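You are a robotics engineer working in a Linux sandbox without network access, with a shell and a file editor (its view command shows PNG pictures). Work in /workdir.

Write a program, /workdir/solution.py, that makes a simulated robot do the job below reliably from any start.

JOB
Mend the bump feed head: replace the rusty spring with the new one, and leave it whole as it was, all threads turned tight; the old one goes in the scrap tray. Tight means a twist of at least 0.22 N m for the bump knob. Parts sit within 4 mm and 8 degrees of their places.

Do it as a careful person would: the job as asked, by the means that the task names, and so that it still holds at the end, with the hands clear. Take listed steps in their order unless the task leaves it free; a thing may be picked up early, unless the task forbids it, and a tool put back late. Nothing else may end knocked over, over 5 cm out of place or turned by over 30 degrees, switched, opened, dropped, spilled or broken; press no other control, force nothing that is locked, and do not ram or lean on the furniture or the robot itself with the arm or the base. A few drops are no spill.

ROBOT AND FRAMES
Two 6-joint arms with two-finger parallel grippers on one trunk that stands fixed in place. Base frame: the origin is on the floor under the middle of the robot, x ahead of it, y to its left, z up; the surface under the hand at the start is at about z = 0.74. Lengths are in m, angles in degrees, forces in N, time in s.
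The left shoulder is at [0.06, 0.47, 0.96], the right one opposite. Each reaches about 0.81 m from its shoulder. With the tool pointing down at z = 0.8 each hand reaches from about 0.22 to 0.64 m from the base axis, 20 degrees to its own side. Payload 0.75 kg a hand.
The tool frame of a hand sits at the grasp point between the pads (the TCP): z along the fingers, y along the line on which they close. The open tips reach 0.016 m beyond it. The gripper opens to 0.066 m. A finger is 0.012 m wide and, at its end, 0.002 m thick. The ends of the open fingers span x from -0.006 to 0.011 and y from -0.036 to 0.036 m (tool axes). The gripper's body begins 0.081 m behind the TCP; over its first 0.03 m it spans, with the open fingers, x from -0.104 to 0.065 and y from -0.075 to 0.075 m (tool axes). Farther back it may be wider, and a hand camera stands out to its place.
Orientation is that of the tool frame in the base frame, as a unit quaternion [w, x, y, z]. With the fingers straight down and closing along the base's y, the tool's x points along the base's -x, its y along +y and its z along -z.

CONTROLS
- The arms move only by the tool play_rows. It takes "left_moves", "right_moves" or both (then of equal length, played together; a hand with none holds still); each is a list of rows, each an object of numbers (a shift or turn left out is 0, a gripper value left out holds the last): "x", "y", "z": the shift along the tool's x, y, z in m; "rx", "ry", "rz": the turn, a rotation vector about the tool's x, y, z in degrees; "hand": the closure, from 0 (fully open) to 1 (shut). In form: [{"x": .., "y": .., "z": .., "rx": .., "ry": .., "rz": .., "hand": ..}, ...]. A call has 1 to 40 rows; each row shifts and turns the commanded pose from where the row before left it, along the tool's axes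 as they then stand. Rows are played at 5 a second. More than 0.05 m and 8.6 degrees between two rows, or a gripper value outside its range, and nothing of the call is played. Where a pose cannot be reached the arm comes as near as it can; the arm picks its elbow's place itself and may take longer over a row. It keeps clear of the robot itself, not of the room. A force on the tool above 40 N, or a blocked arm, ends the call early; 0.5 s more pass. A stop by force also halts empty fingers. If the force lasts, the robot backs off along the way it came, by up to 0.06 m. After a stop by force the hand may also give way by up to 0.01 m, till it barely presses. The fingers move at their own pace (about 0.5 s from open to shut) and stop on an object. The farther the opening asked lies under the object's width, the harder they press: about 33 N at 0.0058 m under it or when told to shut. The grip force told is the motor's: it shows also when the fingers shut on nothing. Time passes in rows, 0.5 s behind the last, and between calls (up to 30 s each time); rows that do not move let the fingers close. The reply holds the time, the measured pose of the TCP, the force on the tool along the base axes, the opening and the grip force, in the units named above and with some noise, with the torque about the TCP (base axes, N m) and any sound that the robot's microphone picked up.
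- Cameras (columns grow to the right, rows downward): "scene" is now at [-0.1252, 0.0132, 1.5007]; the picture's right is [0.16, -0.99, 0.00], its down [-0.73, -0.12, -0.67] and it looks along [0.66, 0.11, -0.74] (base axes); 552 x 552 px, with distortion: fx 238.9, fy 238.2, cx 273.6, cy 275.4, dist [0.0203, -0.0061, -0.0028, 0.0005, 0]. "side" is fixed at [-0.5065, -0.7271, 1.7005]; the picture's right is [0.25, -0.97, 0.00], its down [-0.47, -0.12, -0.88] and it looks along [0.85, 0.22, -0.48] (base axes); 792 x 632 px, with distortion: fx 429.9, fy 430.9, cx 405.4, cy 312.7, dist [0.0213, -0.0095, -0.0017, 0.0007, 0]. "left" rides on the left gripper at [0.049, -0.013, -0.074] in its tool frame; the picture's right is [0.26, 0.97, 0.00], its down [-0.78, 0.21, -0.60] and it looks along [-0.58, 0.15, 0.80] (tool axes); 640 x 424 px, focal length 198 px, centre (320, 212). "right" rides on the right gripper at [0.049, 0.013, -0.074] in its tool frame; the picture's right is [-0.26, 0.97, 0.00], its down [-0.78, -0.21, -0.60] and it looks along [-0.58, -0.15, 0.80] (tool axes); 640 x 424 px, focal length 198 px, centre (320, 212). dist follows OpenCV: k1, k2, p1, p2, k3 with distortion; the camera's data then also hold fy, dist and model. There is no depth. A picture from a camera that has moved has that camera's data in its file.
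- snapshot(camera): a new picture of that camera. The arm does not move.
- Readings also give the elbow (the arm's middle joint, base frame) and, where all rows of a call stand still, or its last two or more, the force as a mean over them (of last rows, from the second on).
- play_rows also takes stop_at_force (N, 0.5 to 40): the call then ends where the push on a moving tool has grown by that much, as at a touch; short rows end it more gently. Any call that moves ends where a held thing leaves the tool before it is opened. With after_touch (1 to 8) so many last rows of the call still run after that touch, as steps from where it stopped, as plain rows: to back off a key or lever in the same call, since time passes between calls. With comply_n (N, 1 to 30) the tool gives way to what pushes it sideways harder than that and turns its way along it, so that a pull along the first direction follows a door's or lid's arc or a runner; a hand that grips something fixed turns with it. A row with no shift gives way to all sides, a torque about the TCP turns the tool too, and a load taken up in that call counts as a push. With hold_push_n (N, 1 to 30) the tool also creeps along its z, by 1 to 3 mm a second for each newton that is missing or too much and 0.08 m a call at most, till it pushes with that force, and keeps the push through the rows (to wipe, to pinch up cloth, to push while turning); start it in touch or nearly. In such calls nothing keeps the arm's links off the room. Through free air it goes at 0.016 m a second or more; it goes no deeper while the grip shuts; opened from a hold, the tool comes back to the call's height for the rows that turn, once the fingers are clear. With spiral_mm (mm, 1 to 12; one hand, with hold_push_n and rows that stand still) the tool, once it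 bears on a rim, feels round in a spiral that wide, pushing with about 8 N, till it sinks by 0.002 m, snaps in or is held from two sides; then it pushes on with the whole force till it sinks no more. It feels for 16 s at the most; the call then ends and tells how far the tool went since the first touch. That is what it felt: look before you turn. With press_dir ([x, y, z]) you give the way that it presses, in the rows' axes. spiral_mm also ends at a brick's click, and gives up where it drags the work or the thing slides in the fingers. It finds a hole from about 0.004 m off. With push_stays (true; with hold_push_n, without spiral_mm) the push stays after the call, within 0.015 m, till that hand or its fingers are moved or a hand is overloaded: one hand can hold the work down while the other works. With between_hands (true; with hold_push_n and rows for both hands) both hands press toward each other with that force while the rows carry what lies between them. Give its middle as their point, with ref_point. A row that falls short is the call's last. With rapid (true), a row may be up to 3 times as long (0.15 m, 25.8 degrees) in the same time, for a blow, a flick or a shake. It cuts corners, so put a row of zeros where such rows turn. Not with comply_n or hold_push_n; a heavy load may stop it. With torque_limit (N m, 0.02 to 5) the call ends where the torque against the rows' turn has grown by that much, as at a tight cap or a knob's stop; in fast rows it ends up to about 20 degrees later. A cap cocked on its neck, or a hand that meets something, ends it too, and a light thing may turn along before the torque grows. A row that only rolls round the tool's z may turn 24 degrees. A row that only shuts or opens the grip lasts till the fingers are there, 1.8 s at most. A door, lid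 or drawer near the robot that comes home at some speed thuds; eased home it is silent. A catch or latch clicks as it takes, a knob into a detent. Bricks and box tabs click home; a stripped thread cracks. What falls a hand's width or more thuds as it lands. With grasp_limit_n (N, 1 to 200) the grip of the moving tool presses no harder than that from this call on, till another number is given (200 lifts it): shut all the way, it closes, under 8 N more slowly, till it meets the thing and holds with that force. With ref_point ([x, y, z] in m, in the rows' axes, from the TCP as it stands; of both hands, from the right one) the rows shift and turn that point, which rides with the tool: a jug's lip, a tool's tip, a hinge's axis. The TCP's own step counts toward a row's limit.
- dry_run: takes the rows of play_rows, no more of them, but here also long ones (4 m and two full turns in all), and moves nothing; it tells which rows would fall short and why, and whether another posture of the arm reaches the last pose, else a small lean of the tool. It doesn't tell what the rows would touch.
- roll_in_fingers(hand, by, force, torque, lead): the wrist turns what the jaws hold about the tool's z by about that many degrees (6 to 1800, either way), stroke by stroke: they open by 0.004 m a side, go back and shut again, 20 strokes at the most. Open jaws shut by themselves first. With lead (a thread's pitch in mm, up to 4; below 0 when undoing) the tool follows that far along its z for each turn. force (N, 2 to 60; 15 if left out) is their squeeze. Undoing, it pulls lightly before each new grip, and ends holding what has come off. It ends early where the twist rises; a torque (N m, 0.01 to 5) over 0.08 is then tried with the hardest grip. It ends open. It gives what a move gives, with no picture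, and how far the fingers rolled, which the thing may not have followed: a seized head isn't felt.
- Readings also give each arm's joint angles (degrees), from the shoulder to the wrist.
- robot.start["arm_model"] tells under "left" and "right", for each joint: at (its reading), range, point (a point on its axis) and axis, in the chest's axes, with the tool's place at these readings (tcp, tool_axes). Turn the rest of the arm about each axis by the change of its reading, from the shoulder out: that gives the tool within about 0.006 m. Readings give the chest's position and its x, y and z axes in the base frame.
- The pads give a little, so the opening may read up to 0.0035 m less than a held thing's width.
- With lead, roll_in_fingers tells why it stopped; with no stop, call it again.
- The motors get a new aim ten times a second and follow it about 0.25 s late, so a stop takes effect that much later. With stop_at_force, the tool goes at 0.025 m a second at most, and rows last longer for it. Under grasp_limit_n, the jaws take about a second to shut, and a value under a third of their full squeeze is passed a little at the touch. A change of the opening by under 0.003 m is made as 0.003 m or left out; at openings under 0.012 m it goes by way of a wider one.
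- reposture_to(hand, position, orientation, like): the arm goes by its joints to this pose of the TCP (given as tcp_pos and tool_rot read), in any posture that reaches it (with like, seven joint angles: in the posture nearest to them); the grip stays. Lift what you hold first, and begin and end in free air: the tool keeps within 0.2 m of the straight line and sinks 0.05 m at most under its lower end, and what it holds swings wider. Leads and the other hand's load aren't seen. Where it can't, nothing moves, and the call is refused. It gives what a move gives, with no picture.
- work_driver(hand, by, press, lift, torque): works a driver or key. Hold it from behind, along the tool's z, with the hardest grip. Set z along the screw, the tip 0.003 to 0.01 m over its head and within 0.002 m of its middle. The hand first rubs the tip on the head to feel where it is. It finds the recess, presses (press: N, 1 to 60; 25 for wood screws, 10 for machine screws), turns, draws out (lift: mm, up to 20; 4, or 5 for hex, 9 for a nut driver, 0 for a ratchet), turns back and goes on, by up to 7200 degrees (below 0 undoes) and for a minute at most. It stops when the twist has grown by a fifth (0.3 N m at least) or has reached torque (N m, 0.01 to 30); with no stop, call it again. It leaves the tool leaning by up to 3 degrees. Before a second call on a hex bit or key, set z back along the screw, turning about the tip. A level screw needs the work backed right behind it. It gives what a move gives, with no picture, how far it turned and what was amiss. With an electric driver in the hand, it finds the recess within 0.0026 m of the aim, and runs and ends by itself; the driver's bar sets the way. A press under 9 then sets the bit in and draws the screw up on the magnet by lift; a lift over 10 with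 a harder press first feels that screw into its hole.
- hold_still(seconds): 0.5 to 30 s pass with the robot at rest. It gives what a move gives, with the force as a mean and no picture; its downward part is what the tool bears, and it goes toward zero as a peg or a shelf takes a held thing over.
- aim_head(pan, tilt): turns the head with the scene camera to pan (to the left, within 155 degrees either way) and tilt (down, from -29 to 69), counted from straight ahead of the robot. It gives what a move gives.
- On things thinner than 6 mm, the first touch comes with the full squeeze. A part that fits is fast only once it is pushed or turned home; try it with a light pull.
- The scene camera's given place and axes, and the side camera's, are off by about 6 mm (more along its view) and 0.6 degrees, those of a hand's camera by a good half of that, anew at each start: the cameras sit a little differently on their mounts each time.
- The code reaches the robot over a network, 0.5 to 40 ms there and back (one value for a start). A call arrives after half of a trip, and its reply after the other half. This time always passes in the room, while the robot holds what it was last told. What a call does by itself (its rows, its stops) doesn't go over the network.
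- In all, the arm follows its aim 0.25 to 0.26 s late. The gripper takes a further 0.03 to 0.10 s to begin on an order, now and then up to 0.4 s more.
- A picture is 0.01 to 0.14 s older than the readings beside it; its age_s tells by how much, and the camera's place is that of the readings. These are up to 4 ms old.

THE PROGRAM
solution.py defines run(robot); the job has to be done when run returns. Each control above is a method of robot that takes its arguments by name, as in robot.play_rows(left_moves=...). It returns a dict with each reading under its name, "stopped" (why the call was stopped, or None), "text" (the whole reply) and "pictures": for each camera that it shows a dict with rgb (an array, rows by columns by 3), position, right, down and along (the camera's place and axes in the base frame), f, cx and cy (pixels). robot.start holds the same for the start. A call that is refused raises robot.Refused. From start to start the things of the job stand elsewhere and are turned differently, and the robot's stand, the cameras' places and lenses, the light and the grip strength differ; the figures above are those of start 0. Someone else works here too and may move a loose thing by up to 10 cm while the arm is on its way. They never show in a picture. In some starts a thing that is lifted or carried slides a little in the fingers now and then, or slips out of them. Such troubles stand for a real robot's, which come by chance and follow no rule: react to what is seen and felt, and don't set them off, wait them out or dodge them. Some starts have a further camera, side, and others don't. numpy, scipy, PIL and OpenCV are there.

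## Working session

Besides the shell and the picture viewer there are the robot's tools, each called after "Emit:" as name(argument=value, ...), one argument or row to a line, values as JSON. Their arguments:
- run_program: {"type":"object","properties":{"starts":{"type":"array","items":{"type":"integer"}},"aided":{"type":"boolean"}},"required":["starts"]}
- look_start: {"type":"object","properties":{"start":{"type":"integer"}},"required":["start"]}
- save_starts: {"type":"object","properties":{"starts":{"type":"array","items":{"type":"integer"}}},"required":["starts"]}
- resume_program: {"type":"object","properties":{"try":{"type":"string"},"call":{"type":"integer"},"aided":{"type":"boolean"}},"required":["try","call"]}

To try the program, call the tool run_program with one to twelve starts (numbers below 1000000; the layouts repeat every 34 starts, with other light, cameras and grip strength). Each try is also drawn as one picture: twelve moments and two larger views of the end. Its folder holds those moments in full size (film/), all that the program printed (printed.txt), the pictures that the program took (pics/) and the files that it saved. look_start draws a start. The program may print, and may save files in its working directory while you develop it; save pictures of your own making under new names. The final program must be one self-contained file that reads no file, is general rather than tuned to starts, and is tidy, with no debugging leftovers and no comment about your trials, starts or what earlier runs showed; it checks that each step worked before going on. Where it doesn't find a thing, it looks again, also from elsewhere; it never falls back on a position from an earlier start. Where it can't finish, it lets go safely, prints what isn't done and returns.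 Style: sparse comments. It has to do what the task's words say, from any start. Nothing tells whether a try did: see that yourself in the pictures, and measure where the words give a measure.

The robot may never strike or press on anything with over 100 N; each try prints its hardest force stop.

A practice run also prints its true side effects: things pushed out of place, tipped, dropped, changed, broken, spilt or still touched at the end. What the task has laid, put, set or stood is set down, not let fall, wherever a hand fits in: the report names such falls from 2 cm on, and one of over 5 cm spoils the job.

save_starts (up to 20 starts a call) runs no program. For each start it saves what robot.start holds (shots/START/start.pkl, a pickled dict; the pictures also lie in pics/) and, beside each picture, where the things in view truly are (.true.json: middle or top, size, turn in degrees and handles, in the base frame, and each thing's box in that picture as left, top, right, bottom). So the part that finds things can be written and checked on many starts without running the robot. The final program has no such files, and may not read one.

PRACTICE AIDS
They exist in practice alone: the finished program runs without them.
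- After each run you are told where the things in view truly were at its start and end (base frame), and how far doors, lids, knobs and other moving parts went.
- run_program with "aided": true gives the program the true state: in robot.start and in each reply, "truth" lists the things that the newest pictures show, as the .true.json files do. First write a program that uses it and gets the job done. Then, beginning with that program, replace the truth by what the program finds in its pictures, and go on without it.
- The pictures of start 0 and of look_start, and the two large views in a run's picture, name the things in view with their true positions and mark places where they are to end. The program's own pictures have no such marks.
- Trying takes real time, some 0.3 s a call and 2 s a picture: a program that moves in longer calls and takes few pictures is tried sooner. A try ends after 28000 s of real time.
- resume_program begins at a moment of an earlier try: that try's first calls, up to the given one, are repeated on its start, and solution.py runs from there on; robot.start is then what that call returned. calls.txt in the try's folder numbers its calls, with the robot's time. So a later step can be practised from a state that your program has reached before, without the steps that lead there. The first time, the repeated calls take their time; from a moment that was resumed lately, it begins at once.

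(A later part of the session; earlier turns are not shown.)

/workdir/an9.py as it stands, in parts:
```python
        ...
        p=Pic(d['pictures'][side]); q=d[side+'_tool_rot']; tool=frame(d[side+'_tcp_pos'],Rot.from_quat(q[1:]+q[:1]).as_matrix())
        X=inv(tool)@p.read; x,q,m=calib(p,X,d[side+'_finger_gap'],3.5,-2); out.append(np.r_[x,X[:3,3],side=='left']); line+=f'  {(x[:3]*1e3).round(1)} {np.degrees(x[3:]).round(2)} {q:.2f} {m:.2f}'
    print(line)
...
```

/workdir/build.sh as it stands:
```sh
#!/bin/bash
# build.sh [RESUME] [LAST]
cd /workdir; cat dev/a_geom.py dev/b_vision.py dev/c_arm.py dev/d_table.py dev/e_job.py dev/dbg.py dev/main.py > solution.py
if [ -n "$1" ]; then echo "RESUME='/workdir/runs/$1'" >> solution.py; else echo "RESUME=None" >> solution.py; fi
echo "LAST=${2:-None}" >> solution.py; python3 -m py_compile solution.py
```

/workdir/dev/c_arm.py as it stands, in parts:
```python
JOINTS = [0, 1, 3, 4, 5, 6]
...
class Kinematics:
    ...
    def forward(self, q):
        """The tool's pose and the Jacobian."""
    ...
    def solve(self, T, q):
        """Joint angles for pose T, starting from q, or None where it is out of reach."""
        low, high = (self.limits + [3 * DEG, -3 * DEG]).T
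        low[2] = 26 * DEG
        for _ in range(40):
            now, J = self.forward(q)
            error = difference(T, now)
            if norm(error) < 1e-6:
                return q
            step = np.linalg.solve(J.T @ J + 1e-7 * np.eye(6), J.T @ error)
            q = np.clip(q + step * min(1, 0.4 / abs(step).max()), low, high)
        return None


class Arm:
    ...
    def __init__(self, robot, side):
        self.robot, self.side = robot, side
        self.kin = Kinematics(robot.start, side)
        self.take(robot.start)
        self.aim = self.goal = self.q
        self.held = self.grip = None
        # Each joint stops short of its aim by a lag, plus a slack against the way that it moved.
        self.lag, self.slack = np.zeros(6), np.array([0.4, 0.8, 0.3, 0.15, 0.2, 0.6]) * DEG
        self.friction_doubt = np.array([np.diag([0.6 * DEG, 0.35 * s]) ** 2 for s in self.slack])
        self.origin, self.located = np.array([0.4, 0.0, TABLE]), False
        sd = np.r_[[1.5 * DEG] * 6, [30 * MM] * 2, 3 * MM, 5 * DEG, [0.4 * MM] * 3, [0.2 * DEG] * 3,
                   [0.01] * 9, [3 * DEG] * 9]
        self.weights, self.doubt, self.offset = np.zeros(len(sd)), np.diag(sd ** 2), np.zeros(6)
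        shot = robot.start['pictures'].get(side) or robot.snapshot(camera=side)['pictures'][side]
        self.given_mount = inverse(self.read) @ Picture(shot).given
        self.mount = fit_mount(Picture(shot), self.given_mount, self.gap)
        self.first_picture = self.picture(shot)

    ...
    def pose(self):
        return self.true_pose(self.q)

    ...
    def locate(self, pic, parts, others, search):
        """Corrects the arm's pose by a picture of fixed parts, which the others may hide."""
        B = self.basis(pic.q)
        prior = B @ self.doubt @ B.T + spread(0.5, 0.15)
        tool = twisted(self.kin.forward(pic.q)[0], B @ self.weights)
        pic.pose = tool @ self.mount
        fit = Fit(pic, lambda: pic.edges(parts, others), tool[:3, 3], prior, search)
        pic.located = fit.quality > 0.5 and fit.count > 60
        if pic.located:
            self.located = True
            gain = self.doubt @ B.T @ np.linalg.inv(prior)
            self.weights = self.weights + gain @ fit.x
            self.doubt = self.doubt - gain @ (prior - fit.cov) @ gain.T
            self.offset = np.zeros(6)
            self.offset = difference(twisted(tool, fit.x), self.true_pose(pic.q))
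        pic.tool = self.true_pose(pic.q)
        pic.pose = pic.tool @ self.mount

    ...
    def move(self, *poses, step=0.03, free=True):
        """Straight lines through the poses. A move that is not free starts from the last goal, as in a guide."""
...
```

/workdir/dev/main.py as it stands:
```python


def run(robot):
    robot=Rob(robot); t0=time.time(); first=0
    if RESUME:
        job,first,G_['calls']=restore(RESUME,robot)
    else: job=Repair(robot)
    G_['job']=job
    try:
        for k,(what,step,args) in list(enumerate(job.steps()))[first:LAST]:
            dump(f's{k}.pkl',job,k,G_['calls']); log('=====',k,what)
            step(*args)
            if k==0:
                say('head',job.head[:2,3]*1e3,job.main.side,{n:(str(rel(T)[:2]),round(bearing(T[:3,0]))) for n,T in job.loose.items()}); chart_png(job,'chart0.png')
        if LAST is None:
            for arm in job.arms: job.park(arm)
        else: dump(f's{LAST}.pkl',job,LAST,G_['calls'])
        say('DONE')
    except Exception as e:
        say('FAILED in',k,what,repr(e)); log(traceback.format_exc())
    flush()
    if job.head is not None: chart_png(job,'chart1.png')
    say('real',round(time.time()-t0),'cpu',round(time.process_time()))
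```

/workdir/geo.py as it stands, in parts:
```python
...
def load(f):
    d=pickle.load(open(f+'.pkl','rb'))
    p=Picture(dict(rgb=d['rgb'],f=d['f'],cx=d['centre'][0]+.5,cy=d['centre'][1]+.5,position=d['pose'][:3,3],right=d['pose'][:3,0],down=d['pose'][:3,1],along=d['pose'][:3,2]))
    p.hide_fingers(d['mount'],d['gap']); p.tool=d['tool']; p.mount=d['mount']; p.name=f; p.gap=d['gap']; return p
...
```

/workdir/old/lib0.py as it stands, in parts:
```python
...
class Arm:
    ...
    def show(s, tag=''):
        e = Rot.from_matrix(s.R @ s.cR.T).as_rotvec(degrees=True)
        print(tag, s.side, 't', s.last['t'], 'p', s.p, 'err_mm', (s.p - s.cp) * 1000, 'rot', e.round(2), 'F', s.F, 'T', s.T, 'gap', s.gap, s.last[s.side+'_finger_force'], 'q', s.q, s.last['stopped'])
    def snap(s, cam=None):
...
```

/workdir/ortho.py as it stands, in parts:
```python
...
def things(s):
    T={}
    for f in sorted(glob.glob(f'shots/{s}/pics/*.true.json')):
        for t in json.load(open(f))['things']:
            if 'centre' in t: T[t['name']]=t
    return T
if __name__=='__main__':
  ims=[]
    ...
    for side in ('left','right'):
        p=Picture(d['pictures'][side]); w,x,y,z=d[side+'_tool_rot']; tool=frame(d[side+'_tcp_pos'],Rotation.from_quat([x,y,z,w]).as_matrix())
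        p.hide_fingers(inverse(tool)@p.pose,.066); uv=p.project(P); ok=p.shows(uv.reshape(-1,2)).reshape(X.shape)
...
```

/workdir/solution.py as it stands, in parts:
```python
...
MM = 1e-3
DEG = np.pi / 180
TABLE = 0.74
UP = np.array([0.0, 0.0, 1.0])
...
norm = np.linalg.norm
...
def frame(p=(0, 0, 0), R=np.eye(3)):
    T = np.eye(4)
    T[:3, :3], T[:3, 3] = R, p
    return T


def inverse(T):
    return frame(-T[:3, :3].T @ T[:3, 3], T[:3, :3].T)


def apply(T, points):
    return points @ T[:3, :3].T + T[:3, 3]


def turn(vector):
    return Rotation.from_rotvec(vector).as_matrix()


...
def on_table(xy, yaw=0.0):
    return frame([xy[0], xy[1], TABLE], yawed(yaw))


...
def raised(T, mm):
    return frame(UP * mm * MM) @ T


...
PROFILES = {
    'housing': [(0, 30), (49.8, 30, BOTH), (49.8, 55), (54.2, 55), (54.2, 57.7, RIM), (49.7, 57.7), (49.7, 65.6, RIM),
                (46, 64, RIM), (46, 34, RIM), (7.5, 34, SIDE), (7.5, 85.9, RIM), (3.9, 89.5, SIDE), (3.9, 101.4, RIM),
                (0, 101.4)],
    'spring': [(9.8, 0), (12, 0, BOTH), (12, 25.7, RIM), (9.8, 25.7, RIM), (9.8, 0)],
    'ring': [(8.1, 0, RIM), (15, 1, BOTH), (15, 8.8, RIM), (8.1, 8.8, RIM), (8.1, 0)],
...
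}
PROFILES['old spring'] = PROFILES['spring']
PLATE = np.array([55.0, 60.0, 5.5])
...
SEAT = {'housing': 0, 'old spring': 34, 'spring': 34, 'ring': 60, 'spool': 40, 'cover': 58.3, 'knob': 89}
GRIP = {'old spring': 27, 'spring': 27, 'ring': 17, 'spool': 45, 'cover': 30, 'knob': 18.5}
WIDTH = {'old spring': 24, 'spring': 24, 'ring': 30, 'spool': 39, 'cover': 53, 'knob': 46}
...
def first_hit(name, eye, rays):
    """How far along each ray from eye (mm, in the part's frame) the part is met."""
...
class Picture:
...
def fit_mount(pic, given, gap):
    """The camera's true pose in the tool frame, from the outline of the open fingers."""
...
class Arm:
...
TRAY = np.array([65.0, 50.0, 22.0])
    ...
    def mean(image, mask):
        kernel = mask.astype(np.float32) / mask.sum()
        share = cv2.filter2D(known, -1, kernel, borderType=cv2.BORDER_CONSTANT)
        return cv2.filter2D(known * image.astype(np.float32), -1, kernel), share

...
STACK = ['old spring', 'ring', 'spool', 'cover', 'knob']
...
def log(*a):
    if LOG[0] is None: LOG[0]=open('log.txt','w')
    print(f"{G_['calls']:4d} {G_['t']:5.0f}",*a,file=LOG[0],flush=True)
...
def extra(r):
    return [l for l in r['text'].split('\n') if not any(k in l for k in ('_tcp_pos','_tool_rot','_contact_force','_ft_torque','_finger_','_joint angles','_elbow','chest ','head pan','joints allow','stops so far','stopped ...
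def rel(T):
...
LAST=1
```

Emit:
run_program(
  starts=[3,20,25,33],
  aided=true,
)

```text
start 3: the program ran to its end; ended at 0 s after 0 calls; force stops 0; side effects: none; picture: runs/016_start3/film.png
truly, at the start (base frame, m): new spring middle [0.448, -0.006, 0.753], turned 73.0 degrees; wound spool middle [0.37, 0.08, 0.805], turned -90.0 degrees; head cover middle [0.37, 0.08, 0.812], turned -90.0 degrees; bump knob middle [0.37, 0.08, 0.841], turned -90.0 degrees; scrap tray top [0.39, -0.17, 0.744], turned -90.0 degrees; scrap tray middle [0.39, -0.17, 0.751], turned -90.0 degrees; leaflet middle [0.616, 0.011, 0.873], turned -100.0 degrees
truly, at the end (base frame, m): new spring middle [0.448, -0.006, 0.753], turned 73.0 degrees; wound spool middle [0.37, 0.08, 0.805], turned -90.0 degrees; head cover middle [0.37, 0.08, 0.812], turned -90.0 degrees; bump knob middle [0.37, 0.08, 0.841], turned -90.0 degrees; scrap tray top [0.39, -0.17, 0.744], turned -90.0 degrees; scrap tray middle [0.39, -0.17, 0.751], turned -90.0 degrees; leaflet middle [0.616, 0.011, 0.873], turned -100.0 degrees
[0 0s] FAILED in 0 finding the things TypeError("can't multiply sequence by non-int of type 'numpy.bool'")
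[0 0s] real 3 cpu 2

start 20: the program ran to its end; ended at 0 s after 0 calls; force stops 0; side effects: none; picture: runs/016_start20/film.png
truly, at the start (base frame, m): new spring middle [0.478, 0.077, 0.753], turned 172.0 degrees; wound spool middle [0.47, -0.07, 0.805], turned -90.0 degrees; head cover middle [0.47, -0.07, 0.812], turned -90.0 degrees; bump knob middle [0.47, -0.07, 0.841], turned -90.0 degrees; scrap tray top [0.485, -0.201, 0.744], turned 163.0 degrees; scrap tray middle [0.485, -0.201, 0.751], turned 163.0 degrees; leaflet middle [0.72, -0.023, 0.873], turned -81.0 degrees
truly, at the end (base frame, m): new spring middle [0.478, 0.077, 0.753], turned 172.0 degrees; wound spool middle [0.47, -0.07, 0.805], turned -90.0 degrees; head cover middle [0.47, -0.07, 0.812], turned -90.0 degrees; bump knob middle [0.47, -0.07, 0.841], turned -90.0 degrees; scrap tray top [0.485, -0.201, 0.744], turned 163.0 degrees; scrap tray middle [0.485, -0.201, 0.751], turned 163.0 degrees; leaflet middle [0.72, -0.023, 0.873], turned -81.0 degrees
[0 0s] FAILED in 0 finding the things TypeError("can't multiply sequence by non-int of type 'numpy.bool'")
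[0 0s] real 3 cpu 2

start 25: the program ran to its end; ended at 0 s after 0 calls; force stops 0; side effects: none; picture: runs/016_start25/film.png
truly, at the start (base frame, m): new spring middle [0.549, -0.176, 0.753], turned -135.0 degrees; head cover middle [0.495, -0.099, 0.812], turned -135.0 degrees; bump knob middle [0.495, -0.099, 0.841], turned -135.0 degrees; scrap tray top [0.352, -0.13, 0.744], turned 134.0 degrees; scrap tray middle [0.352, -0.13, 0.751], turned 134.0 degrees; leaflet middle [0.626, -0.353, 0.873], turned -141.0 degrees
truly, at the end (base frame, m): new spring middle [0.549, -0.176, 0.753], turned -135.0 degrees; head cover middle [0.495, -0.099, 0.812], turned -135.0 degrees; bump knob middle [0.495, -0.099, 0.841], turned -135.0 degrees; scrap tray top [0.352, -0.13, 0.744], turned 134.0 degrees; scrap tray middle [0.352, -0.13, 0.751], turned 134.0 degrees; leaflet middle [0.626, -0.353, 0.873], turned -141.0 degrees
[0 0s] FAILED in 0 finding the things TypeError("can't multiply sequence by non-int of type 'numpy.bool'")
[0 0s] real 3 cpu 2

start 33: the program ran to its end; ended at 0 s after 0 calls; force stops 0; side effects: none; picture: runs/016_start33/film.png
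truly, at the start (base frame, m): new spring middle [0.364, 0.372, 0.753], turned 26.0 degrees; head cover middle [0.37, 0.23, 0.812], turned -90.0 degrees; bump knob middle [0.37, 0.23, 0.841], turned -90.0 degrees; scrap tray top [0.314, 0.037, 0.744], turned -82.0 degrees; leaflet middle [0.651, 0.219, 0.873], turned -85.0 degrees
truly, at the end (base frame, m): new spring middle [0.364, 0.372, 0.753], turned 26.0 degrees; head cover middle [0.37, 0.23, 0.812], turned -90.0 degrees; bump knob middle [0.37, 0.23, 0.841], turned -90.0 degrees; scrap tray top [0.314, 0.037, 0.744], turned -82.0 degrees; leaflet middle [0.651, 0.219, 0.873], turned -85.0 degrees
[0 0s] FAILED in 0 finding the things TypeError("can't multiply sequence by non-int of type 'numpy.bool'")
[0 0s] real 3 cpu 2
```

```bash
cd /workdir && sed -i 's/pic.located = fit.quality > 0.5 and fit.count > 60/pic.located = bool(fit.quality > 0.5 and fit.count > 60)/' dev/c_arm.py
cat > mock.py <<'E'
import sys,os,pickle,json,glob,copy,numpy as np,cv2
from ortho import things
S={}; exec(compile(open('/workdir/solution.py').read(),'solution.py','exec'),S); globals().update({k:v for k,v in S.items() if k[0]!='_' and k not in('things','log')})
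COL={'housing':(45,45,45),'spring':(170,170,175),'old spring':(110,55,35),'ring':(240,225,200),'spool':(130,130,135),'cover':(200,60,70),'knob':(40,40,42)}
class Mock:
    class Refused(Exception): pass
    def __init__(s,n,events=()):
        s.start=pickle.load(open(f'/workdir/shots/{n}/start.pkl','rb')); T=things(n); s.t=0; s.events=list(events)
        if n==33: T['scrap tray']=dict(centre=[.314,.037],yaw=-82)
        s.H=on_table(T['head cover']['centre'],T['head cover']['yaw']+90); s.tray=on_table(T['scrap tray']['centre'],T['scrap tray']['yaw'])
        l=T.get('leaflet',dict(centre=[.7,.2],yaw=-90)); s.leaf=on_table(l['centre'],l['yaw']+90)
        s.parts={k:raised(s.H,SEAT[k]) for k in STACK}; s.parts['spring']=on_table(T['new spring']['centre'])
        s.thread=0.; s.snap=True; s.A={}
        for k in ('left','right'):
            class A: pass
            a=s.A[k]=A(); a.kin=Kinematics(s.start,k); a.q=np.array(s.start[k+'_joint angles'])[JOINTS]*DEG; a.cmd=a.T=a.kin.forward(a.q)[0]; a.gap=.066; a.held=None; a.F=np.zeros(3); a.tz=0; a.qc=a.q
            p=Picture(s.start['pictures'][k]); a.given=inverse(a.T)@p.given; a.mount=fit_mount(p,a.given,.066)
    def reply(s,text='',stopped=None,pics={}):
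        r=dict(t=s.t,text=text,stopped=stopped,pictures=pics)
        for k,a in s.A.items():
            j=np.zeros(7); j[JOINTS]=a.q/DEG
            r.update({k+'_joint angles':j.round(1),k+'_tcp_pos':a.T[:3,3].round(4),k+'_finger_gap':a.gap,k+'_contact_force':a.F,k+'_ft_torque':[0,0,a.tz],k+'_finger_force':0})
        return r
    def axial(s,P): return norm(P[:2,3]-s.H[:2,3])<6*MM
    def floor(s,name,P):
        if s.axial(P): return TABLE+MM*(89+min(s.thread,9.5) if name=='knob' else 60.8 if name=='cover' and not s.snap else SEAT[name])
        return TABLE+4*MM*all(abs(apply(inverse(s.tray),P[:3,3])[:2])<TRAY[:2]*MM)
    def play_rows(s,left_moves=None,right_moves=None,torque_limit=None,**o):
        a=s.A['left' if left_moves else 'right']; text=''; rows=left_moves or right_moves; assert len(rows)<=40; s.t+=.5
        for row in rows:
            g=lambda *k:np.array([row.get(i,0.) for i in k]); s.t+=.2
            assert norm(g('x','y','z'))<=.05 and (norm(g('rx','ry','rz'))<=8.6 or not g('x','y','rx','ry').any() and abs(row['rz'])<=24),row
            assert all(type(v) in (float,int,np.float64) for v in row.values())
            cmd=a.cmd@frame(g('x','y','z'),turn(g('rx','ry','rz')*DEG)); q=a.kin.solve(cmd,a.qc)
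            if q is None: a.cmd=a.T; return s.reply('out of reach')
            a.cmd,a.qc=cmd,q; T=cmd; a.F=np.zeros(3); a.tz=0
            if a.held:
                P=T@a.grip; was=a.T@a.grip
                if a.held=='knob' and s.axial(P) and was[2,3]<TABLE+98.6*MM:
                    s.thread=min(9.6,s.thread-row.get('rz',0)/360*1.3); a.tz=.1
                    if s.thread<0:
                        s.thread=0; a.tz=.6
                        if torque_limit: a.cmd,a.qc=a.T,a.q; return s.reply('','the torque grew')
                elif a.held=='knob': s.thread=9.6
                low=s.floor(a.held,P); d=low-P[2,3]
                if a.held=='cover' and s.axial(P):
                    if s.snap and d<-12*MM: s.snap=False; text='heard: pop'
                    elif not s.snap and d>18*MM: s.snap=True; text='heard: snap'; d-=2.5*MM
                if d>0 or s.axial(P) and (a.held=='cover' and s.snap or a.held=='knob' and s.thread<9): T=frame(UP*d)@T; a.F=UP*d*1300
            a.T=T; a.q=a.kin.solve(T,q)
            for e in list(s.events):
                if e(s,a): s.events.remove(e)
            if a.held: s.parts[a.held]=T@a.grip
            if 'hand' in row:
                gap=(1-row['hand'])*.066; s.t+=.5
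                if a.held and gap>a.gap:
                    P=s.parts[a.held].copy(); fall=P[2,3]-s.floor(a.held,P)
                    if fall>3*MM: print('FALL',a.held,fall)
                    P[2,3]-=fall; s.parts[a.held]=P; a.held=None
                if not a.held:
                    for name,P in sorted(s.parts.items(),key=lambda i:-WIDTH[i[0]]):
                        c=apply(P,UP*(GRIP[name]-8)*MM); d=apply(inverse(T),c)/MM-[0,0,8]
                        if gap<WIDTH[name]*MM<a.gap and abs(d[0])<9 and abs(d[1])<10 and abs(d[2])<7:
                            a.held=name; a.grip=inverse(T)@P; a.grip[1,3]*=s.axial(P); a.gap=(WIDTH[name]-1.5)*MM; break
                    else: a.gap=gap
        return s.reply(text)
    def snapshot(s,camera):
        a=s.A[camera]; C=a.T@a.mount; G=a.T@a.given; v,u=np.mgrid[:424,:640]
        rays=np.c_[(u.ravel()-319.5)/198,(v.ravel()-211.5)/198,np.ones(u.size)]@C[:3,:3].T; e=C[:3,3]
        def plane(T,z):
            E=apply(inverse(T),e); D=rays@T[:3,:3]; t=(z*MM-E[2])/D[:,2]; return np.where(t>0,t,np.inf),(E+t[:,None]*D)/MM
        im=np.full((u.size,3),(120.,115,110)); depth=np.full(u.size,np.inf)
        def put(t,k,c): k=k&(t<depth); depth[k]=t[k]; im[k]=c if np.ndim(c)==1 else c[k]
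        t,P=plane(s.H,0); edge=max(.2,s.H[0,3]-.25)-s.H[0,3]; put(t,(P[:,0]>edge*1e3)&(P[:,1]>-420),(215,165,120))
        t,P=plane(s.H,3); put(t,(abs(P[:,0])<55)&(abs(P[:,1])<60),(160,75,45))
        t,P=plane(s.H,9.5); put(t,np.hypot(abs(P[:,0])-45,abs(P[:,1])-50)<4.1,(200,200,200))
        for z in (2,12,22): t,P=plane(s.tray,z); put(t,(abs(P[:,0])<65)&(abs(P[:,1])<50)&((z==2)|(abs(P[:,0])>58)|(abs(P[:,1])>43)),(150,150,155))
        t,P=plane(s.leaf@frame([-.0965,0,0],turn([0,-54*DEG,0])),0); put(t,(P[:,0]>0)&(P[:,0]<328)&(abs(P[:,1])<210),(235,225,215))
        for name,T in [('housing',s.H),*s.parts.items()]:
            E=apply(inverse(T),e)/MM; D=rays@T[:3,:3]/MM; pr=np.array([c[:2] for c in PROFILES[name]],float); c=np.array([0,0,pr[:,1].mean()])-E
            k=np.flatnonzero(norm(np.cross(D,c),axis=1)/norm(D,axis=1)<1.5*norm(pr-[0,pr[:,1].mean()],axis=1).max())
            t=np.full(u.size,np.inf); t[k]=first_hit(name,E,D[k]); k=np.flatnonzero(t<depth); Q=E+t[k,None]*D[k]; Q=np.c_[norm(Q[:,:2],axis=1),Q[:,2]]
            A,B=pr[:-1],np.diff(pr,axis=0); w=(((Q[:,None]-A)*B).sum(2)/(B*B).sum(1)).clip(0,1); seg=norm(Q[:,None]-A-w[...,None]*B,axis=2).argmin(1)
            im[k]=np.array(COL[name])*np.where(B[seg,1]==0,1.05,.55+.12*(seg%3))[:,None]*(1+(name=='housing')*(seg>8)*1.5)[:,None]; depth[k]=t[k]
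        rgb=cv2.GaussianBlur(im.reshape(424,640,3),(0,0),.7).clip(0,255).astype(np.uint8)
        shot=dict(rgb=rgb,f=198.,cx=320,cy=212,position=G[:3,3],right=G[:3,0],down=G[:3,1],along=G[:3,2])
        return s.reply(pics={camera:shot})
if __name__=='__main__':
    for n in sys.argv[1:]:
        n,*ev=n.split(':'); os.chdir('/workdir'); E={}; exec(open('mock_events.py').read(),globals(),E) if ev else 0
        m=Mock(int(n),[eval(x,E) for x in ev]); os.makedirs(f'/tmp/mock/{n}',exist_ok=True); os.chdir(f'/tmp/mock/{n}'); os.system('rm -f *'); S['KEEP']=False; S['LOG'][0]=None; S['G_'].update(calls=0,job=None)
        print('---',n,ev); S['run'](m)
        print('   ',{k:tuple(((P[:3,3]-(s:=m.tray if k=='old spring' else m.H)[:3,3])*1e3).round().astype(int).tolist()) for k,P in m.parts.items()},m.thread,m.snap)
E
./build.sh && time python3 mock.py 3 2>&1 | tail; tail -30 /tmp/mock/3/log.txt | cut -c1-200
```

```text
--- 3 []
[0 0s] FAILED in 0 finding the things TypeError("can't multiply sequence by non-int of type 'numpy.bool'")
[0 0s] real 1 cpu 2
    {'old spring': (-20, 250, 34), 'ring': (0, 0, 60), 'spool': (0, 0, 40), 'cover': (0, 0, 58), 'knob': (0, 0, 89), 'spring': (78, -86, 0)} 0.0 True
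   0     0 ===== 0 finding the things
   0     0  CAND cover [('[360.  66.]', 0, 0.56)]
   0     0  CAND cover [('[362.  58.]', 0, 0.44)]
   0     0 # FAILED in 0 finding the things TypeError("can't multiply sequence by non-int of type 'numpy.bool'")
   0     0 Traceback (most recent call last):
  File "solution.py", line 1325, in run
    step(*args)
    ~~~~^^^^^^^
  File "solution.py", line 871, in survey
    self.travel(arm, self.viewpoint(arm, centre, height, swing))
    ~~~~~~~~~~~^^^^^^^^^^^^^^^^^^^^^^^^^^^^^^^^^^^^^^^^^^^^^^^^^
  File "solution.py", line 813, in travel
    self.park(self.other(arm))
    ~~~~~~~~~^^^^^^^^^^^^^^^^^
  File "solution.py", line 809, in park
    self.go(arm, frame([0.28, 0.85 * arm.kin.shoulder[1], TABLE + 0.27], DOWN))
    ~~~~~~~^^^^^^^^^^^^^^^^^^^^^^^^^^^^^^^^^^^^^^^^^^^^^^^^^^^^^^^^^^^^^^^^^^^^
  File "solution.py", line 833, in go
    poses = [start] * (start[2, 3] > arm.pose[2, 3] + 2 * MM) + [end] * (end[2, 3] > T[2, 3] + 2 * MM)
            ~~~~~~~~^~~~~~~~~~~~~~~~~~~~~~~~~~~~~~~~~~~~~~~~~
TypeError: can't multiply sequence by non-int of type 'numpy.bool'

   0     0 # real 1 cpu 2
real	0m2.198s
user	0m1.811s
sys	0m0.498s
```

```bash
cd /workdir && python3 - <<'E'
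e=open('dev/e_job.py').read()
e=e.replace('''        poses = [start] * (start[2, 3] > arm.pose[2, 3] + 2 * MM) + [end] * (end[2, 3] > T[2, 3] + 2 * MM)
        arm.move(*poses, T, step=0.04)
''','''        corners = [high for high, low in ((start, arm.pose), (end, T)) if high[2, 3] > low[2, 3] + 2 * MM]
        arm.move(*corners, T, step=0.04)
''')
open('dev/e_job.py','w').write(e)
E
./build.sh && time python3 mock.py 3 2>&1 | tail; tail -22 /tmp/mock/3/log.txt | cut -c1-200
```

```text
--- 3 []
[18 21s] head [366.6  67.7] left {'tray': ('[  29.4 -249.7]', 90), 'spring': ('[ 81.4 -83.7]', 0)}
[328 438s] DONE
[328 438s] real 20 cpu 32
    {'old spring': (2, 0, 4), 'ring': (0, 0, 60), 'spool': (0, 0, 40), 'cover': (0, 0, 58), 'knob': (0, 0, 89), 'spring': (0, 0, 34)} 0.0 True
 312   418  LOOK r True 0.74 358 [-0.5 -1.3 -0.4  0.2  0.  -0.1]
 312   418  CAND old spring [('[ -66.6 -113.7]', 0, 0.67)]
 312   418  FIT old spring 0.86 104 from [ -66.6 -113.7    0. ] to [ -67.1 -115.4   -0.5] tilt 0.1
 313   419    r grasp.set_gap 1 p [ -68.6 -116.3   66.9] e [-1.7 -0.9 -4.2] F [0 0 0] Tz 0 gap 42.0   ['']
 314   420    r grasp.move 3 p [ -65.1 -114.5   44.9] e [ 1.4 -0.   0.3] F [0 0 0] Tz 0 gap 42.0   ['']
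 315   422    r grasp.move 4 p [ -68.6 -116.6   24.7] e [-2.  -2.1 -1.8] F [0 0 0] Tz 0 gap 42.0   ['']
 316   422    r settle.move 1 p [ -65.5 -114.    27.2] e [1.  0.5 0.7] F [0 0 0] Tz 0 gap 42.0   ['']
 317   424    r grasp.set_gap 1 p [ -65.5 -114.    27.2] e [1.  0.5 0.7] F [0 0 0] Tz 0 gap 22.5   ['']
 318   426    r go.move 11 p [  30.9 -249.3  153.7] e [ 0.1 -0.9  2. ] F [0 0 0] Tz 0 gap 22.5 foot 126.0  ['']
 319   426  LOOK r False 0.81 13 [-0.1 -0.4 -0.4 -0.3  0.   0.2]
 319   426  CAND tray [('[  31.4 -249.7]', 90, 0.97), ('[  29.4 -279.7]', 90, 0.55), ('[  43.4 -221.7]', 6, 0.52), ('[   1.4 -251.7]', 96, 0.5)]
 320   428    r go.move 5 p [  32.1 -249.    41.1] e [-0.8 -0.5 -2.6] F [0 0 0] Tz 0 gap 22.5 foot 13.5  ['']
 321   429    r lower.move 2 p [  32.7 -248.3   38.4] e [-0.2  0.1 -0.2] F [0 0 0] Tz 0 gap 22.5 foot 10.8  ['']
 322   430    r lower.move 2 p [  32.7 -248.3   33.5] e [-0.1  0.1 -0.2] F [0 0 0] Tz 0 gap 22.5 foot 5.8  ['']
 323   431    r lower.move 2 p [  32.7 -248.3   31.7] e [-0.2  0.2  3. ] F [0 0 4] Tz 0 gap 22.5 foot 4.0  ['']
 324   431    r lower.move 2 p [  32.8 -248.3   31.7] e [-0.1  0.2  8. ] F [ 0  0 11] Tz 0 gap 22.5 foot 4.0  ['']
 325   432    r release.nudge 1 p [  32.7 -248.3   31.7] e [-0.2  0.2  1. ] F [0 0 2] Tz 0 gap 22.5 foot 4.0  ['']
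 326   433    r release.set_gap 1 p [  32.7 -248.3   31.7] e [-0.2  0.2  1. ] F [0 0 2] Tz 0 gap 42.0   ['']
 327   435    r release.move 5 p [  33.3 -247.5   79.6] e [0.6 0.8 2.9] F [0 0 0] Tz 0 gap 42.0   ['']
 328   438    r go.move 12 p [ -87.8 -467.1  269.4] e [-1.1  0.2 -0.6] F [0 0 0] Tz 0 gap 42.0   ['']
 328   438 # DONE
 328   438 # real 20 cpu 32
real	0m21.281s
user	0m31.585s
sys	0m0.801s
```

```bash
cd /workdir && cp solution.py /tmp/sol_bg.py && (OMP_NUM_THREADS=1 nohup python3 mock.py $(seq 0 33) > /tmp/mock_all.txt 2>&1 &)
```

```text
(no output)
```

Emit:
run_program(
  starts=[3,20,8,33],
  aided=true,
)

```text
start 3: the program ran to its end; ended at 131 s after 77 calls; force stops 0; side effects: th cover is still touched; picture: runs/017_start3/film.png
truly, at the start (base frame, m): new spring middle [0.448, -0.006, 0.753], turned 73.0 degrees; wound spool middle [0.37, 0.08, 0.805], turned -90.0 degrees; head cover middle [0.37, 0.08, 0.812], turned -90.0 degrees; bump knob middle [0.37, 0.08, 0.841], turned -90.0 degrees; scrap tray top [0.39, -0.17, 0.744], turned -90.0 degrees; scrap tray middle [0.39, -0.17, 0.751], turned -90.0 degrees; leaflet middle [0.616, 0.011, 0.873], turned -100.0 degrees
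truly, at the end (base frame, m): new spring middle [0.448, -0.006, 0.753], turned 73.0 degrees; wound spool middle [0.37, 0.08, 0.805], turned -90.0 degrees; head cover middle [0.233, 0.125, 0.781], turned -104.0 degrees; bump knob middle [0.3, 0.204, 0.751], turned -41.0 degrees; scrap tray top [0.39, -0.17, 0.744], turned -90.0 degrees; scrap tray middle [0.39, -0.17, 0.751], turned -90.0 degrees; leaflet middle [0.616, 0.011, 0.873], turned -100.0 degrees
[18 23s] head [366.6  67.7] left {'tray': ('[  27.4 -251.7]', 90), 'spring': ('[ 83.4 -83.7]', 0)}
[77 131s] STOP  ["left hand out of reach, approached as far as the arm can: row 10 (row 10: the arm would meet the robot's body; short by 0.008 m and 0.0 degrees)"]
[77 131s] FAILED in 2 taking the cover out Failed('the left arm was stopped')
[77 131s] real 172 cpu 5

start 20: the program ran to its end; ended at 294 s after 217 calls; force stops 0; side effects: none; picture: runs/017_start20/film.png
truly, at the start (base frame, m): new spring middle [0.478, 0.077, 0.753], turned 172.0 degrees; wound spool middle [0.47, -0.07, 0.805], turned -90.0 degrees; head cover middle [0.47, -0.07, 0.812], turned -90.0 degrees; bump knob middle [0.47, -0.07, 0.841], turned -90.0 degrees; scrap tray top [0.485, -0.201, 0.744], turned 163.0 degrees; scrap tray middle [0.485, -0.201, 0.751], turned 163.0 degrees; leaflet middle [0.72, -0.023, 0.873], turned -81.0 degrees
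truly, at the end (base frame, m): new spring middle [0.469, -0.071, 0.787], turned 131.0 degrees; thrust ring middle [0.471, -0.07, 0.805], turned -88.0 degrees; wound spool middle [0.338, -0.253, 0.765], turned -94.0 degrees; head cover middle [0.329, -0.071, 0.753], turned -84.0 degrees; bump knob middle [0.367, -0.164, 0.751], turned -57.0 degrees; rusty spring middle [0.484, -0.199, 0.757], turned -102.0 degrees; scrap tray top [0.485, -0.201, 0.744], turned 163.0 degrees; scrap tray middle [0.485, -0.201, 0.751], turned 163.0 degrees; leaflet middle [0.72, -0.023, 0.873], turned -81.0 degrees; hose coupler middle [0.32, 0.525, 0.765], turned -90.0 degrees; nozzle cap middle [0.395, 0.55, 0.748], turned -90.0 degrees
[20 25s] head [456.7 -69.1] right {'tray': ('[  13.3 -132.9]', 162), 'spring': ('[ 13.3 149.1]', 0)}
[217 294s] FAILED in 7 putting the ring in Failed('the ring is not seated')
[217 294s] real 357 cpu 11

start 8: the program ran to its end; ended at 41 s after 27 calls; force stops 0; side effects: none; picture: runs/017_start8/film.png
truly, at the start (base frame, m): new spring middle [0.366, -0.085, 0.753], turned -67.0 degrees; head cover middle [0.42, 0.03, 0.812], turned -90.0 degrees; bump knob middle [0.42, 0.03, 0.841], turned -90.0 degrees; scrap tray top [0.44, -0.22, 0.744], turned -90.0 degrees; scrap tray middle [0.44, -0.22, 0.751], turned -90.0 degrees; leaflet middle [0.672, 0.096, 0.873], turned -74.0 degrees
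truly, at the end (base frame, m): new spring middle [0.366, -0.085, 0.753], turned -67.0 degrees; wound spool middle [0.42, 0.03, 0.805], turned -90.0 degrees; head cover middle [0.42, 0.03, 0.812], turned -89.0 degrees; bump knob middle [0.42, 0.03, 0.841], turned 47.0 degrees; scrap tray top [0.44, -0.22, 0.744], turned -90.0 degrees; scrap tray middle [0.44, -0.22, 0.751], turned -90.0 degrees; leaflet middle [0.672, 0.096, 0.873], turned -74.0 degrees
[18 23s] head [418.7  22.8] left {'tray': ('[  27.3 -252.8]', 90), 'spring': ('[ -50.7 -116.8]', 0)}
[27 41s] STOP stopped in row 5 (left hand): the held thing left the tool; the commanded pose is now the measured o 
[27 41s] FAILED in 1 taking the knob out Failed('the knob is not in the fingers')
[27 41s] real 54 cpu 4

start 33: the program ran to its end; ended at 146 s after 88 calls; force stops 1, the hardest at 40 N; side effects: th spool is still touched; picture: runs/017_start33/film.png
truly, at the start (base frame, m): new spring middle [0.364, 0.372, 0.753], turned 26.0 degrees; head cover middle [0.37, 0.23, 0.812], turned -90.0 degrees; bump knob middle [0.37, 0.23, 0.841], turned -90.0 degrees; scrap tray top [0.314, 0.037, 0.744], turned -82.0 degrees; leaflet middle [0.651, 0.219, 0.873], turned -85.0 degrees
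truly, at the end (base frame, m): new spring middle [0.364, 0.372, 0.753], turned 26.0 degrees; thrust ring middle [0.37, 0.23, 0.805], turned -90.0 degrees; wound spool middle [0.283, 0.401, 0.765], turned -73.0 degrees; head cover middle [0.238, 0.214, 0.753], turned -107.0 degrees; scrap tray top [0.314, 0.037, 0.744], turned -82.0 degrees; scrap tray middle [0.314, 0.037, 0.751], turned -82.0 degrees; leaflet middle [0.651, 0.219, 0.873], turned -85.0 degrees; hose coupler middle [0.22, 0.825, 0.765], turned -90.0 degrees
[18 22s] head [390.2 209.7] left {'tray': ('[ -34.2 -199.7]', 102), 'spring': ('[-20.2 144.3]', 0)}
[88 146s] STOP stopped in row 2 (left hand): the force on the tool passed its limit at 40 N (the readings are from  
[88 146s] FAILED in 3 taking the spool out Failed('the left arm was stopped')
[88 146s] real 192 cpu 5
```

```bash
grep -c DONE /tmp/mock_all.txt; grep -B2 -A2 -E "FAILED|FALL|STOP" /tmp/mock_all.txt | cut -c1-200
```

```text
0
```

```bash
cd /workdir && cut -c1-190 runs/017_start20/log.txt | sed -n '1,400p' | awk '/===== 3/,/===== 4/' ; echo ....; tail -42 runs/017_start20/log.txt | cut -c1-170 | grep -v '^  File\|^    '
```

```text
  78   133 ===== 3 taking the spool out
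  79   135    r go.move 9 p [ -0.1  -0.2 124.3] e [-0.8 -0.9 -5.1] F [-13 -13  -1] Tz 0.11 gap 66.0   
  80   135  LOOK r True 0.75 351 [ 0.4  0.3 -0.3 -0.   0.1  0.1]
  80   135  FIT spool 0.78 201 from [ 0.  0. 40.] to [-0.   0.  41.2] tilt 0.3
  81   136    r grasp.set_gap 1 p [ -0.    1.2 124.1] e [-1.   0.  -5.4] F [-14 -13  -1] Tz 0.03 gap 57.0   
  82   137    r grasp.move 3 p [  0.9   3.5 107.6] e [0.3 2.7 3.4] F [2 1 3] Tz 0.08 gap 57.0   
  83   138    r grasp.move 4 p [ 3.   0.8 85.8] e [ 2.4  0.1 -0.4] F [3 3 2] Tz 0.05 gap 57.0   
  84   139    r settle.move 2 p [ 0.7  2.2 86.6] e [0.1 1.5 0.4] F [14 13 -2] Tz 0.06 gap 57.0   
  85   141    r grasp.set_gap 1 p [ 0.2  1.9 86.5] e [-0.5  1.2  0.3] F [ 6  6 -1] Tz 0.04 gap 36.9   
  86   142       TRUTH wound spool [0.469, -0.07, 0.81] yaw -89.0 tilt 0 [0.785, 0.835]
  86   142    r take_off.move 3 p [ 0.2  1.3 92.1] e [-0.  -0.6 -2.4] F [ 0  1 -6] Tz 0.03 gap 36.9 foot 46.8  
  87   143       TRUTH wound spool [0.47, -0.07, 0.822] yaw -89.0 tilt 0 [0.797, 0.848]
  87   143    r take_off.move 3 p [  0.6   1.7 104.3] e [ 0.4 -0.1 -0.2] F [ 5  4 -4] Tz 0.07 gap 36.9 foot 59.0  
  88   144       TRUTH wound spool [0.471, -0.068, 0.839] yaw -89.0 tilt 1 [0.813, 0.864]
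  88   144    r take_off.move 3 p [  1.5   2.8 120.4] e [1.3 0.9 1.9] F [ 6  7 -3] Tz 0.11 gap 36.9 foot 75.1  
  89   146       TRUTH wound spool [0.47, -0.069, 0.878] yaw -90.0 tilt 0 [0.853, 0.903]
  89   146    r take_off.move 6 p [  0.8   2.2 160. ] e [0.6 0.3 1.2] F [-2 -3 -5] Tz 0.05 gap 36.9 foot 114.6  
  90   146  LOOK r True 0.62 184 [ 0.1  0.4 -0.3  0.   0.   0. ]
  90   146  FIT spool 0.79 138 from [  0.6  -0.1 114.5] to [  0.    1.  113.1] tilt 0.3
  91   149       TRUTH wound spool [0.336, -0.255, 0.776] yaw -94.0 tilt 0 [0.751, 0.801]
  91   149    r go.move 12 p [-137.7 -180.7   61.6] e [-5.5 -2.3  2.8] F [0 2 2] Tz -0.04 gap 36.7 foot 14.8  
  92   150       TRUTH wound spool [0.336, -0.256, 0.766] yaw -94.0 tilt 1 [0.74, 0.792]
  92   150    r lower.move 3 p [-137.6 -180.6   51.2] e [-5.4 -2.1 -2.5] F [-5 -2  4] Tz -0.09 gap 36.7 foot 4.5  
  93   151       TRUTH wound spool [0.337, -0.255, 0.765] yaw -94.0 tilt 0 [0.74, 0.79]
  93   151    r lower.move 2 p [-136.1 -179.8   50.2] e [-4.  -1.4  1.5] F [-7 -5 12] Tz -0.07 gap 36.7 foot 3.5  
  94   152       TRUTH wound spool [0.338, -0.253, 0.765] yaw -94.0 tilt 0 [0.74, 0.79]
  94   152    r lower.move 2 p [-134.9 -178.9   49.4] e [-2.7 -0.5  5.6] F [-9 -6 23] Tz -0.09 gap 36.9 foot 2.6  
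  95   153    r release.nudge 1 p [-134.8 -178.9   49.4] e [-2.5 -0.3  1. ] F [-5 -3 13] Tz -0.09 gap 36.7 foot 2.6  
  96   154    r release.set_gap 1 p [-135.7 -180.    45.7] e [-3.5 -1.5 -2.7] F [-2 -1  3] Tz 0.0 gap 56.9   
  97   156    r release.move 6 p [-135.4 -179.5   92.6] e [0.4 0.5 1.9] F [-1 -1 -5] Tz 0.08 gap 56.9   
  97   156 ===== 4 taking the ring out
....
 199   278    r lower.move 2 p [  3.    0.6 104. ] e [2.8 0.6 8. ] F [2 4 9] Tz -0.11 gap 28.1 foot 88.0  
 200   280       TRUTH thrust ring [0.475, -0.068, 0.861] yaw -88.0 tilt 1 [0.856, 0.865]
 200   280    r put_on.move 6 p [  4.4   2.  133. ] e [1.4 1.5 1.5] F [ 7  6 -2] Tz -0.07 gap 28.1 foot 116.9  
 201   280  LOOK r True 0.75 369 [-0.1  0.  -0.1 -0.   0.   0. ]
 201   280  FIT ring 0.7 82 from [  4.4   1.8 116.9] to [  4.5   2.  116.6] tilt 0.1
 202   281       TRUTH thrust ring [0.472, -0.07, 0.854] yaw -88.0 tilt 0 [0.849, 0.859]
 202   281    r thread_on.move 1 p [  1.1   0.3 126.4] e [1.3 0.7 0.6] F [14 15 -1] Tz 0.01 gap 28.1 foot 110.0  
 203   282       TRUTH thrust ring [0.47, -0.071, 0.847] yaw -88.0 tilt 1 [0.843, 0.852]
 203   282    r thread_on.move 2 p [ -0.6  -1.1 119.5] e [-0.4 -0.7 -2.3] F [3 3 3] Tz 0.0 gap 28.1 foot 103.1  
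 204   283       TRUTH thrust ring [0.47, -0.071, 0.841] yaw -88.0 tilt 1 [0.836, 0.845]
 204   283    r thread_on.move 1 p [ -0.5  -0.9 113.1] e [-0.4 -0.5 -1.3] F [-11 -11  -2] Tz -0.05 gap 28.1 foot 96.7  
 205   283  LOOK r True 0.74 331 [ 0.2  0.2  0.   0.   0.  -0. ]
 205   283  FIT ring 0.57 82 from [-0.5 -1.2 96.4] to [-0.9 -1.5 97.5] tilt 0.2
 206   284       TRUTH thrust ring [0.472, -0.069, 0.838] yaw -88.0 tilt 1 [0.834, 0.843]
 206   284    r thread_on.move 1 p [  1.8   1.3 111. ] e [1.3 1.2 1.7] F [-14 -12   0] Tz -0.06 gap 28.1 foot 95.7  
 207   284    r settle.move 2 p [  0.7   1.2 111.5] e [0.3 1.1 2.2] F [15 16  0] Tz -0.11 gap 28.1 foot 96.2  
 208   286       TRUTH thrust ring [0.471, -0.07, 0.832] yaw -88.0 tilt 1 [0.828, 0.837]
 208   286    r lower.move 3 p [  0.5   0.4 105. ] e [0.1 0.3 2.7] F [1 2 3] Tz -0.03 gap 28.1 foot 89.7  
 209   286       TRUTH thrust ring [0.471, -0.07, 0.825] yaw -88.0 tilt 1 [0.82, 0.83]
 209   286    r lower.move 2 p [ 0.6  0.2 97.8] e [0.2 0.1 2.5] F [2 1 3] Tz -0.01 gap 28.1 foot 82.5  
 210   287       TRUTH thrust ring [0.471, -0.07, 0.818] yaw -88.0 tilt 1 [0.813, 0.823]
 210   287    r lower.move 2 p [ 0.5  0.3 90.1] e [0.  0.2 1.8] F [1 1 4] Tz -0.05 gap 28.1 foot 74.8  
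 211   288       TRUTH thrust ring [0.471, -0.07, 0.81] yaw -88.0 tilt 1 [0.806, 0.815]
 211   288    r lower.move 2 p [ 0.6  0.1 82.9] e [0.2 0.  1.5] F [2 2 3] Tz -0.06 gap 28.1 foot 67.5  
 212   289       TRUTH thrust ring [0.471, -0.07, 0.805] yaw -88.0 tilt 1 [0.8, 0.809]
 212   289    r lower.move 2 p [ 0.6 -0.  77. ] e [ 0.1 -0.1  2.7] F [3 4 6] Tz -0.04 gap 28.1 foot 61.7  
 213   290    r lower.move 2 p [ 0.9  0.2 76.9] e [0.4 0.1 9.5] F [ 4  5 14] Tz -0.02 gap 28.1 foot 61.5  
 214   291    r release.nudge 1 p [ 0.7  0.1 76.9] e [0.3 0.1 1. ] F [6 8 6] Tz -0.01 gap 28.1 foot 61.5  
 215   292    r release.set_gap 1 p [-1.2 -1.  75. ] e [-1.6 -1.1 -0.9] F [-6 -5  2] Tz -0.07 gap 48.0   
 216   294    r release.move 6 p [ -2.4  -2.3 120.1] e [-1.2 -1.3  0.1] F [-1 -1 -4] Tz -0.09 gap 48.0   
 217   294  LOOK r True 0.78 390 [ 0.1 -0.1 -0.2  0.  -0.   0. ]
 217   294  FIT ring 0.7 80 from [ 0.  0. 60.] to [ 0.1 -0.6 62.4] tilt 0.9
 217   294 # FAILED in 7 putting the ring in Failed('the ring is not seated')
 217   294 Traceback (most recent call last):
<run_path>.Failed: the ring is not seated

 217   294 # real 357 cpu 11
```

```bash
cd /workdir && awk '/===== 1/,/FAILED/' runs/017_start8/log.txt | cut -c1-230; echo; awk '/===== 3/,/FAILED/' runs/017_start33/log.txt | tail -8| cut -c1-200; grep -E "LOOK" runs/017_start8/log.txt | cut -c1-100
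```

```text
  18    23 ===== 1 taking the knob out
  19    27    l go.move 9 p [ -0.4  -0.6 142.7] e [-0.4 -0.6  0.2] F [-10  12   0] Tz -0.11 gap 66.0   
  20    27  LOOK l True 0.8 206 [-3.7 -1.6 -0.2  0.3 -0.6  0.1]
  20    27  FIT knob 0.79 85 from [ 0.  0. 89.] to [ 0.7 -0.  88.3] tilt 0.6
  21    28    l grasp.set_gap 1 p [ -2.7  -3.7 141.6] e [ 0.8 -2.1 -0.7] F [ 4 -5  2] Tz -0.04 gap 66.0   
  22    29    l grasp.move 3 p [  2.1  -0.4 125.8] e [ 1.4 -0.4  1.1] F [0 0 2] Tz 0.09 gap 66.0   
  23    30    l grasp.move 4 p [  0.7   0.4 105.4] e [ 0.   0.4 -1.3] F [ 1 -1  3] Tz -0.04 gap 66.0   
  24    32    l grasp.set_gap 1 p [  0.1   0.7 104.4] e [-0.6  0.7 -2.4] F [ 6 -5  6] Tz -0.08 gap 44.2   
  25    34    l unscrew.spin 8 p [  0.5   0.  104.8] e [-0.2 -0.4 -2.5] F [-5  8  2] Tz -0.16 gap 43.7 foot 88.7  
  26    39    l regrip.spin 16 p [ -0.7   1.1 100.7] e [-1.3  0.7 -6.7] F [-5  7  0] Tz 0.09 gap 51.5 foot 84.5  
  27    41    l unscrew.spin 14 p [-28.4 -24.  103. ] e [0. 0. 0.] F [ 3 -6  1] Tz 0.03 gap 0.0 foot 86.9 stopped in row 5 (left hand): the held thing left the tool; the commanded pose is now the measured one 
  27    41 # STOP stopped in row 5 (left hand): the held thing left the tool; the commanded pose is now the measured o 
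  27    41 # FAILED in 1 taking the knob out Failed('the knob is not in the fingers')

  85   143    l lower.move 2 p [-98.6 164.5  52.6] e [-1.1 -1.5 -0.5] F [1 1 3] Tz -0.14 gap 36.7 foot 6.5  
  86   144       TRUTH wound spool [0.282, 0.401, 0.767] yaw -74.0 tilt 0 [0.742, 0.792]
  86   144    l lower.move 2 p [-97.8 164.9  48.2] e [-0.3 -1.1  0.1] F [ 1 -2  3] Tz 0.02 gap 36.7 foot 2.1  
  87   145       TRUTH wound spool [0.283, 0.401, 0.765] yaw -73.0 tilt 0 [0.74, 0.79]
  87   145    l lower.move 2 p [-96.9 164.9  46. ] e [ 0.6 -1.1  2.9] F [-2  1 16] Tz -0.06 gap 36.7 foot -0.1  
  88   146    l lower.move 2 p [-96.6 165.1  45.3] e [0. 0. 0.] F [ 0 -1  4] Tz 0.11 gap 36.7 foot -0.9 stopped in row 2 (left hand): the force on the tool passed its limit at 40 N (the readings are f
  88   146 # STOP stopped in row 2 (left hand): the force on the tool passed its limit at 40 N (the readings are from  
  88   146 # FAILED in 3 taking the spool out Failed('the left arm was stopped')
   3     7  LOOK r True 0.82 367 [-0.4 -7.8  0.7  0.8  1.5 -0.7]
   5     9  LOOK r True 0.79 340 [-0.5  0.3 -0.3  0.2 -0.  -0. ]
   9    12  LOOK r True 0.74 331 [ 0.3 -0.2  0.1  0.1  0.1  0.1]
  12    18  LOOK l True 0.79 359 [ 1.7 -5.4 -0.5  1.4 -0.6  5.4]
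  14    20  LOOK l True 0.73 335 [ 0.3 -1.  -0.3  0.1  0.1 -0.1]
  18    23  LOOK l True 0.77 338 [-0.2 -0.4 -0.1 -0.   0.2  0.1]
  20    27  LOOK l True 0.8 206 [-3.7 -1.6 -0.2  0.3 -0.6  0.1]
```

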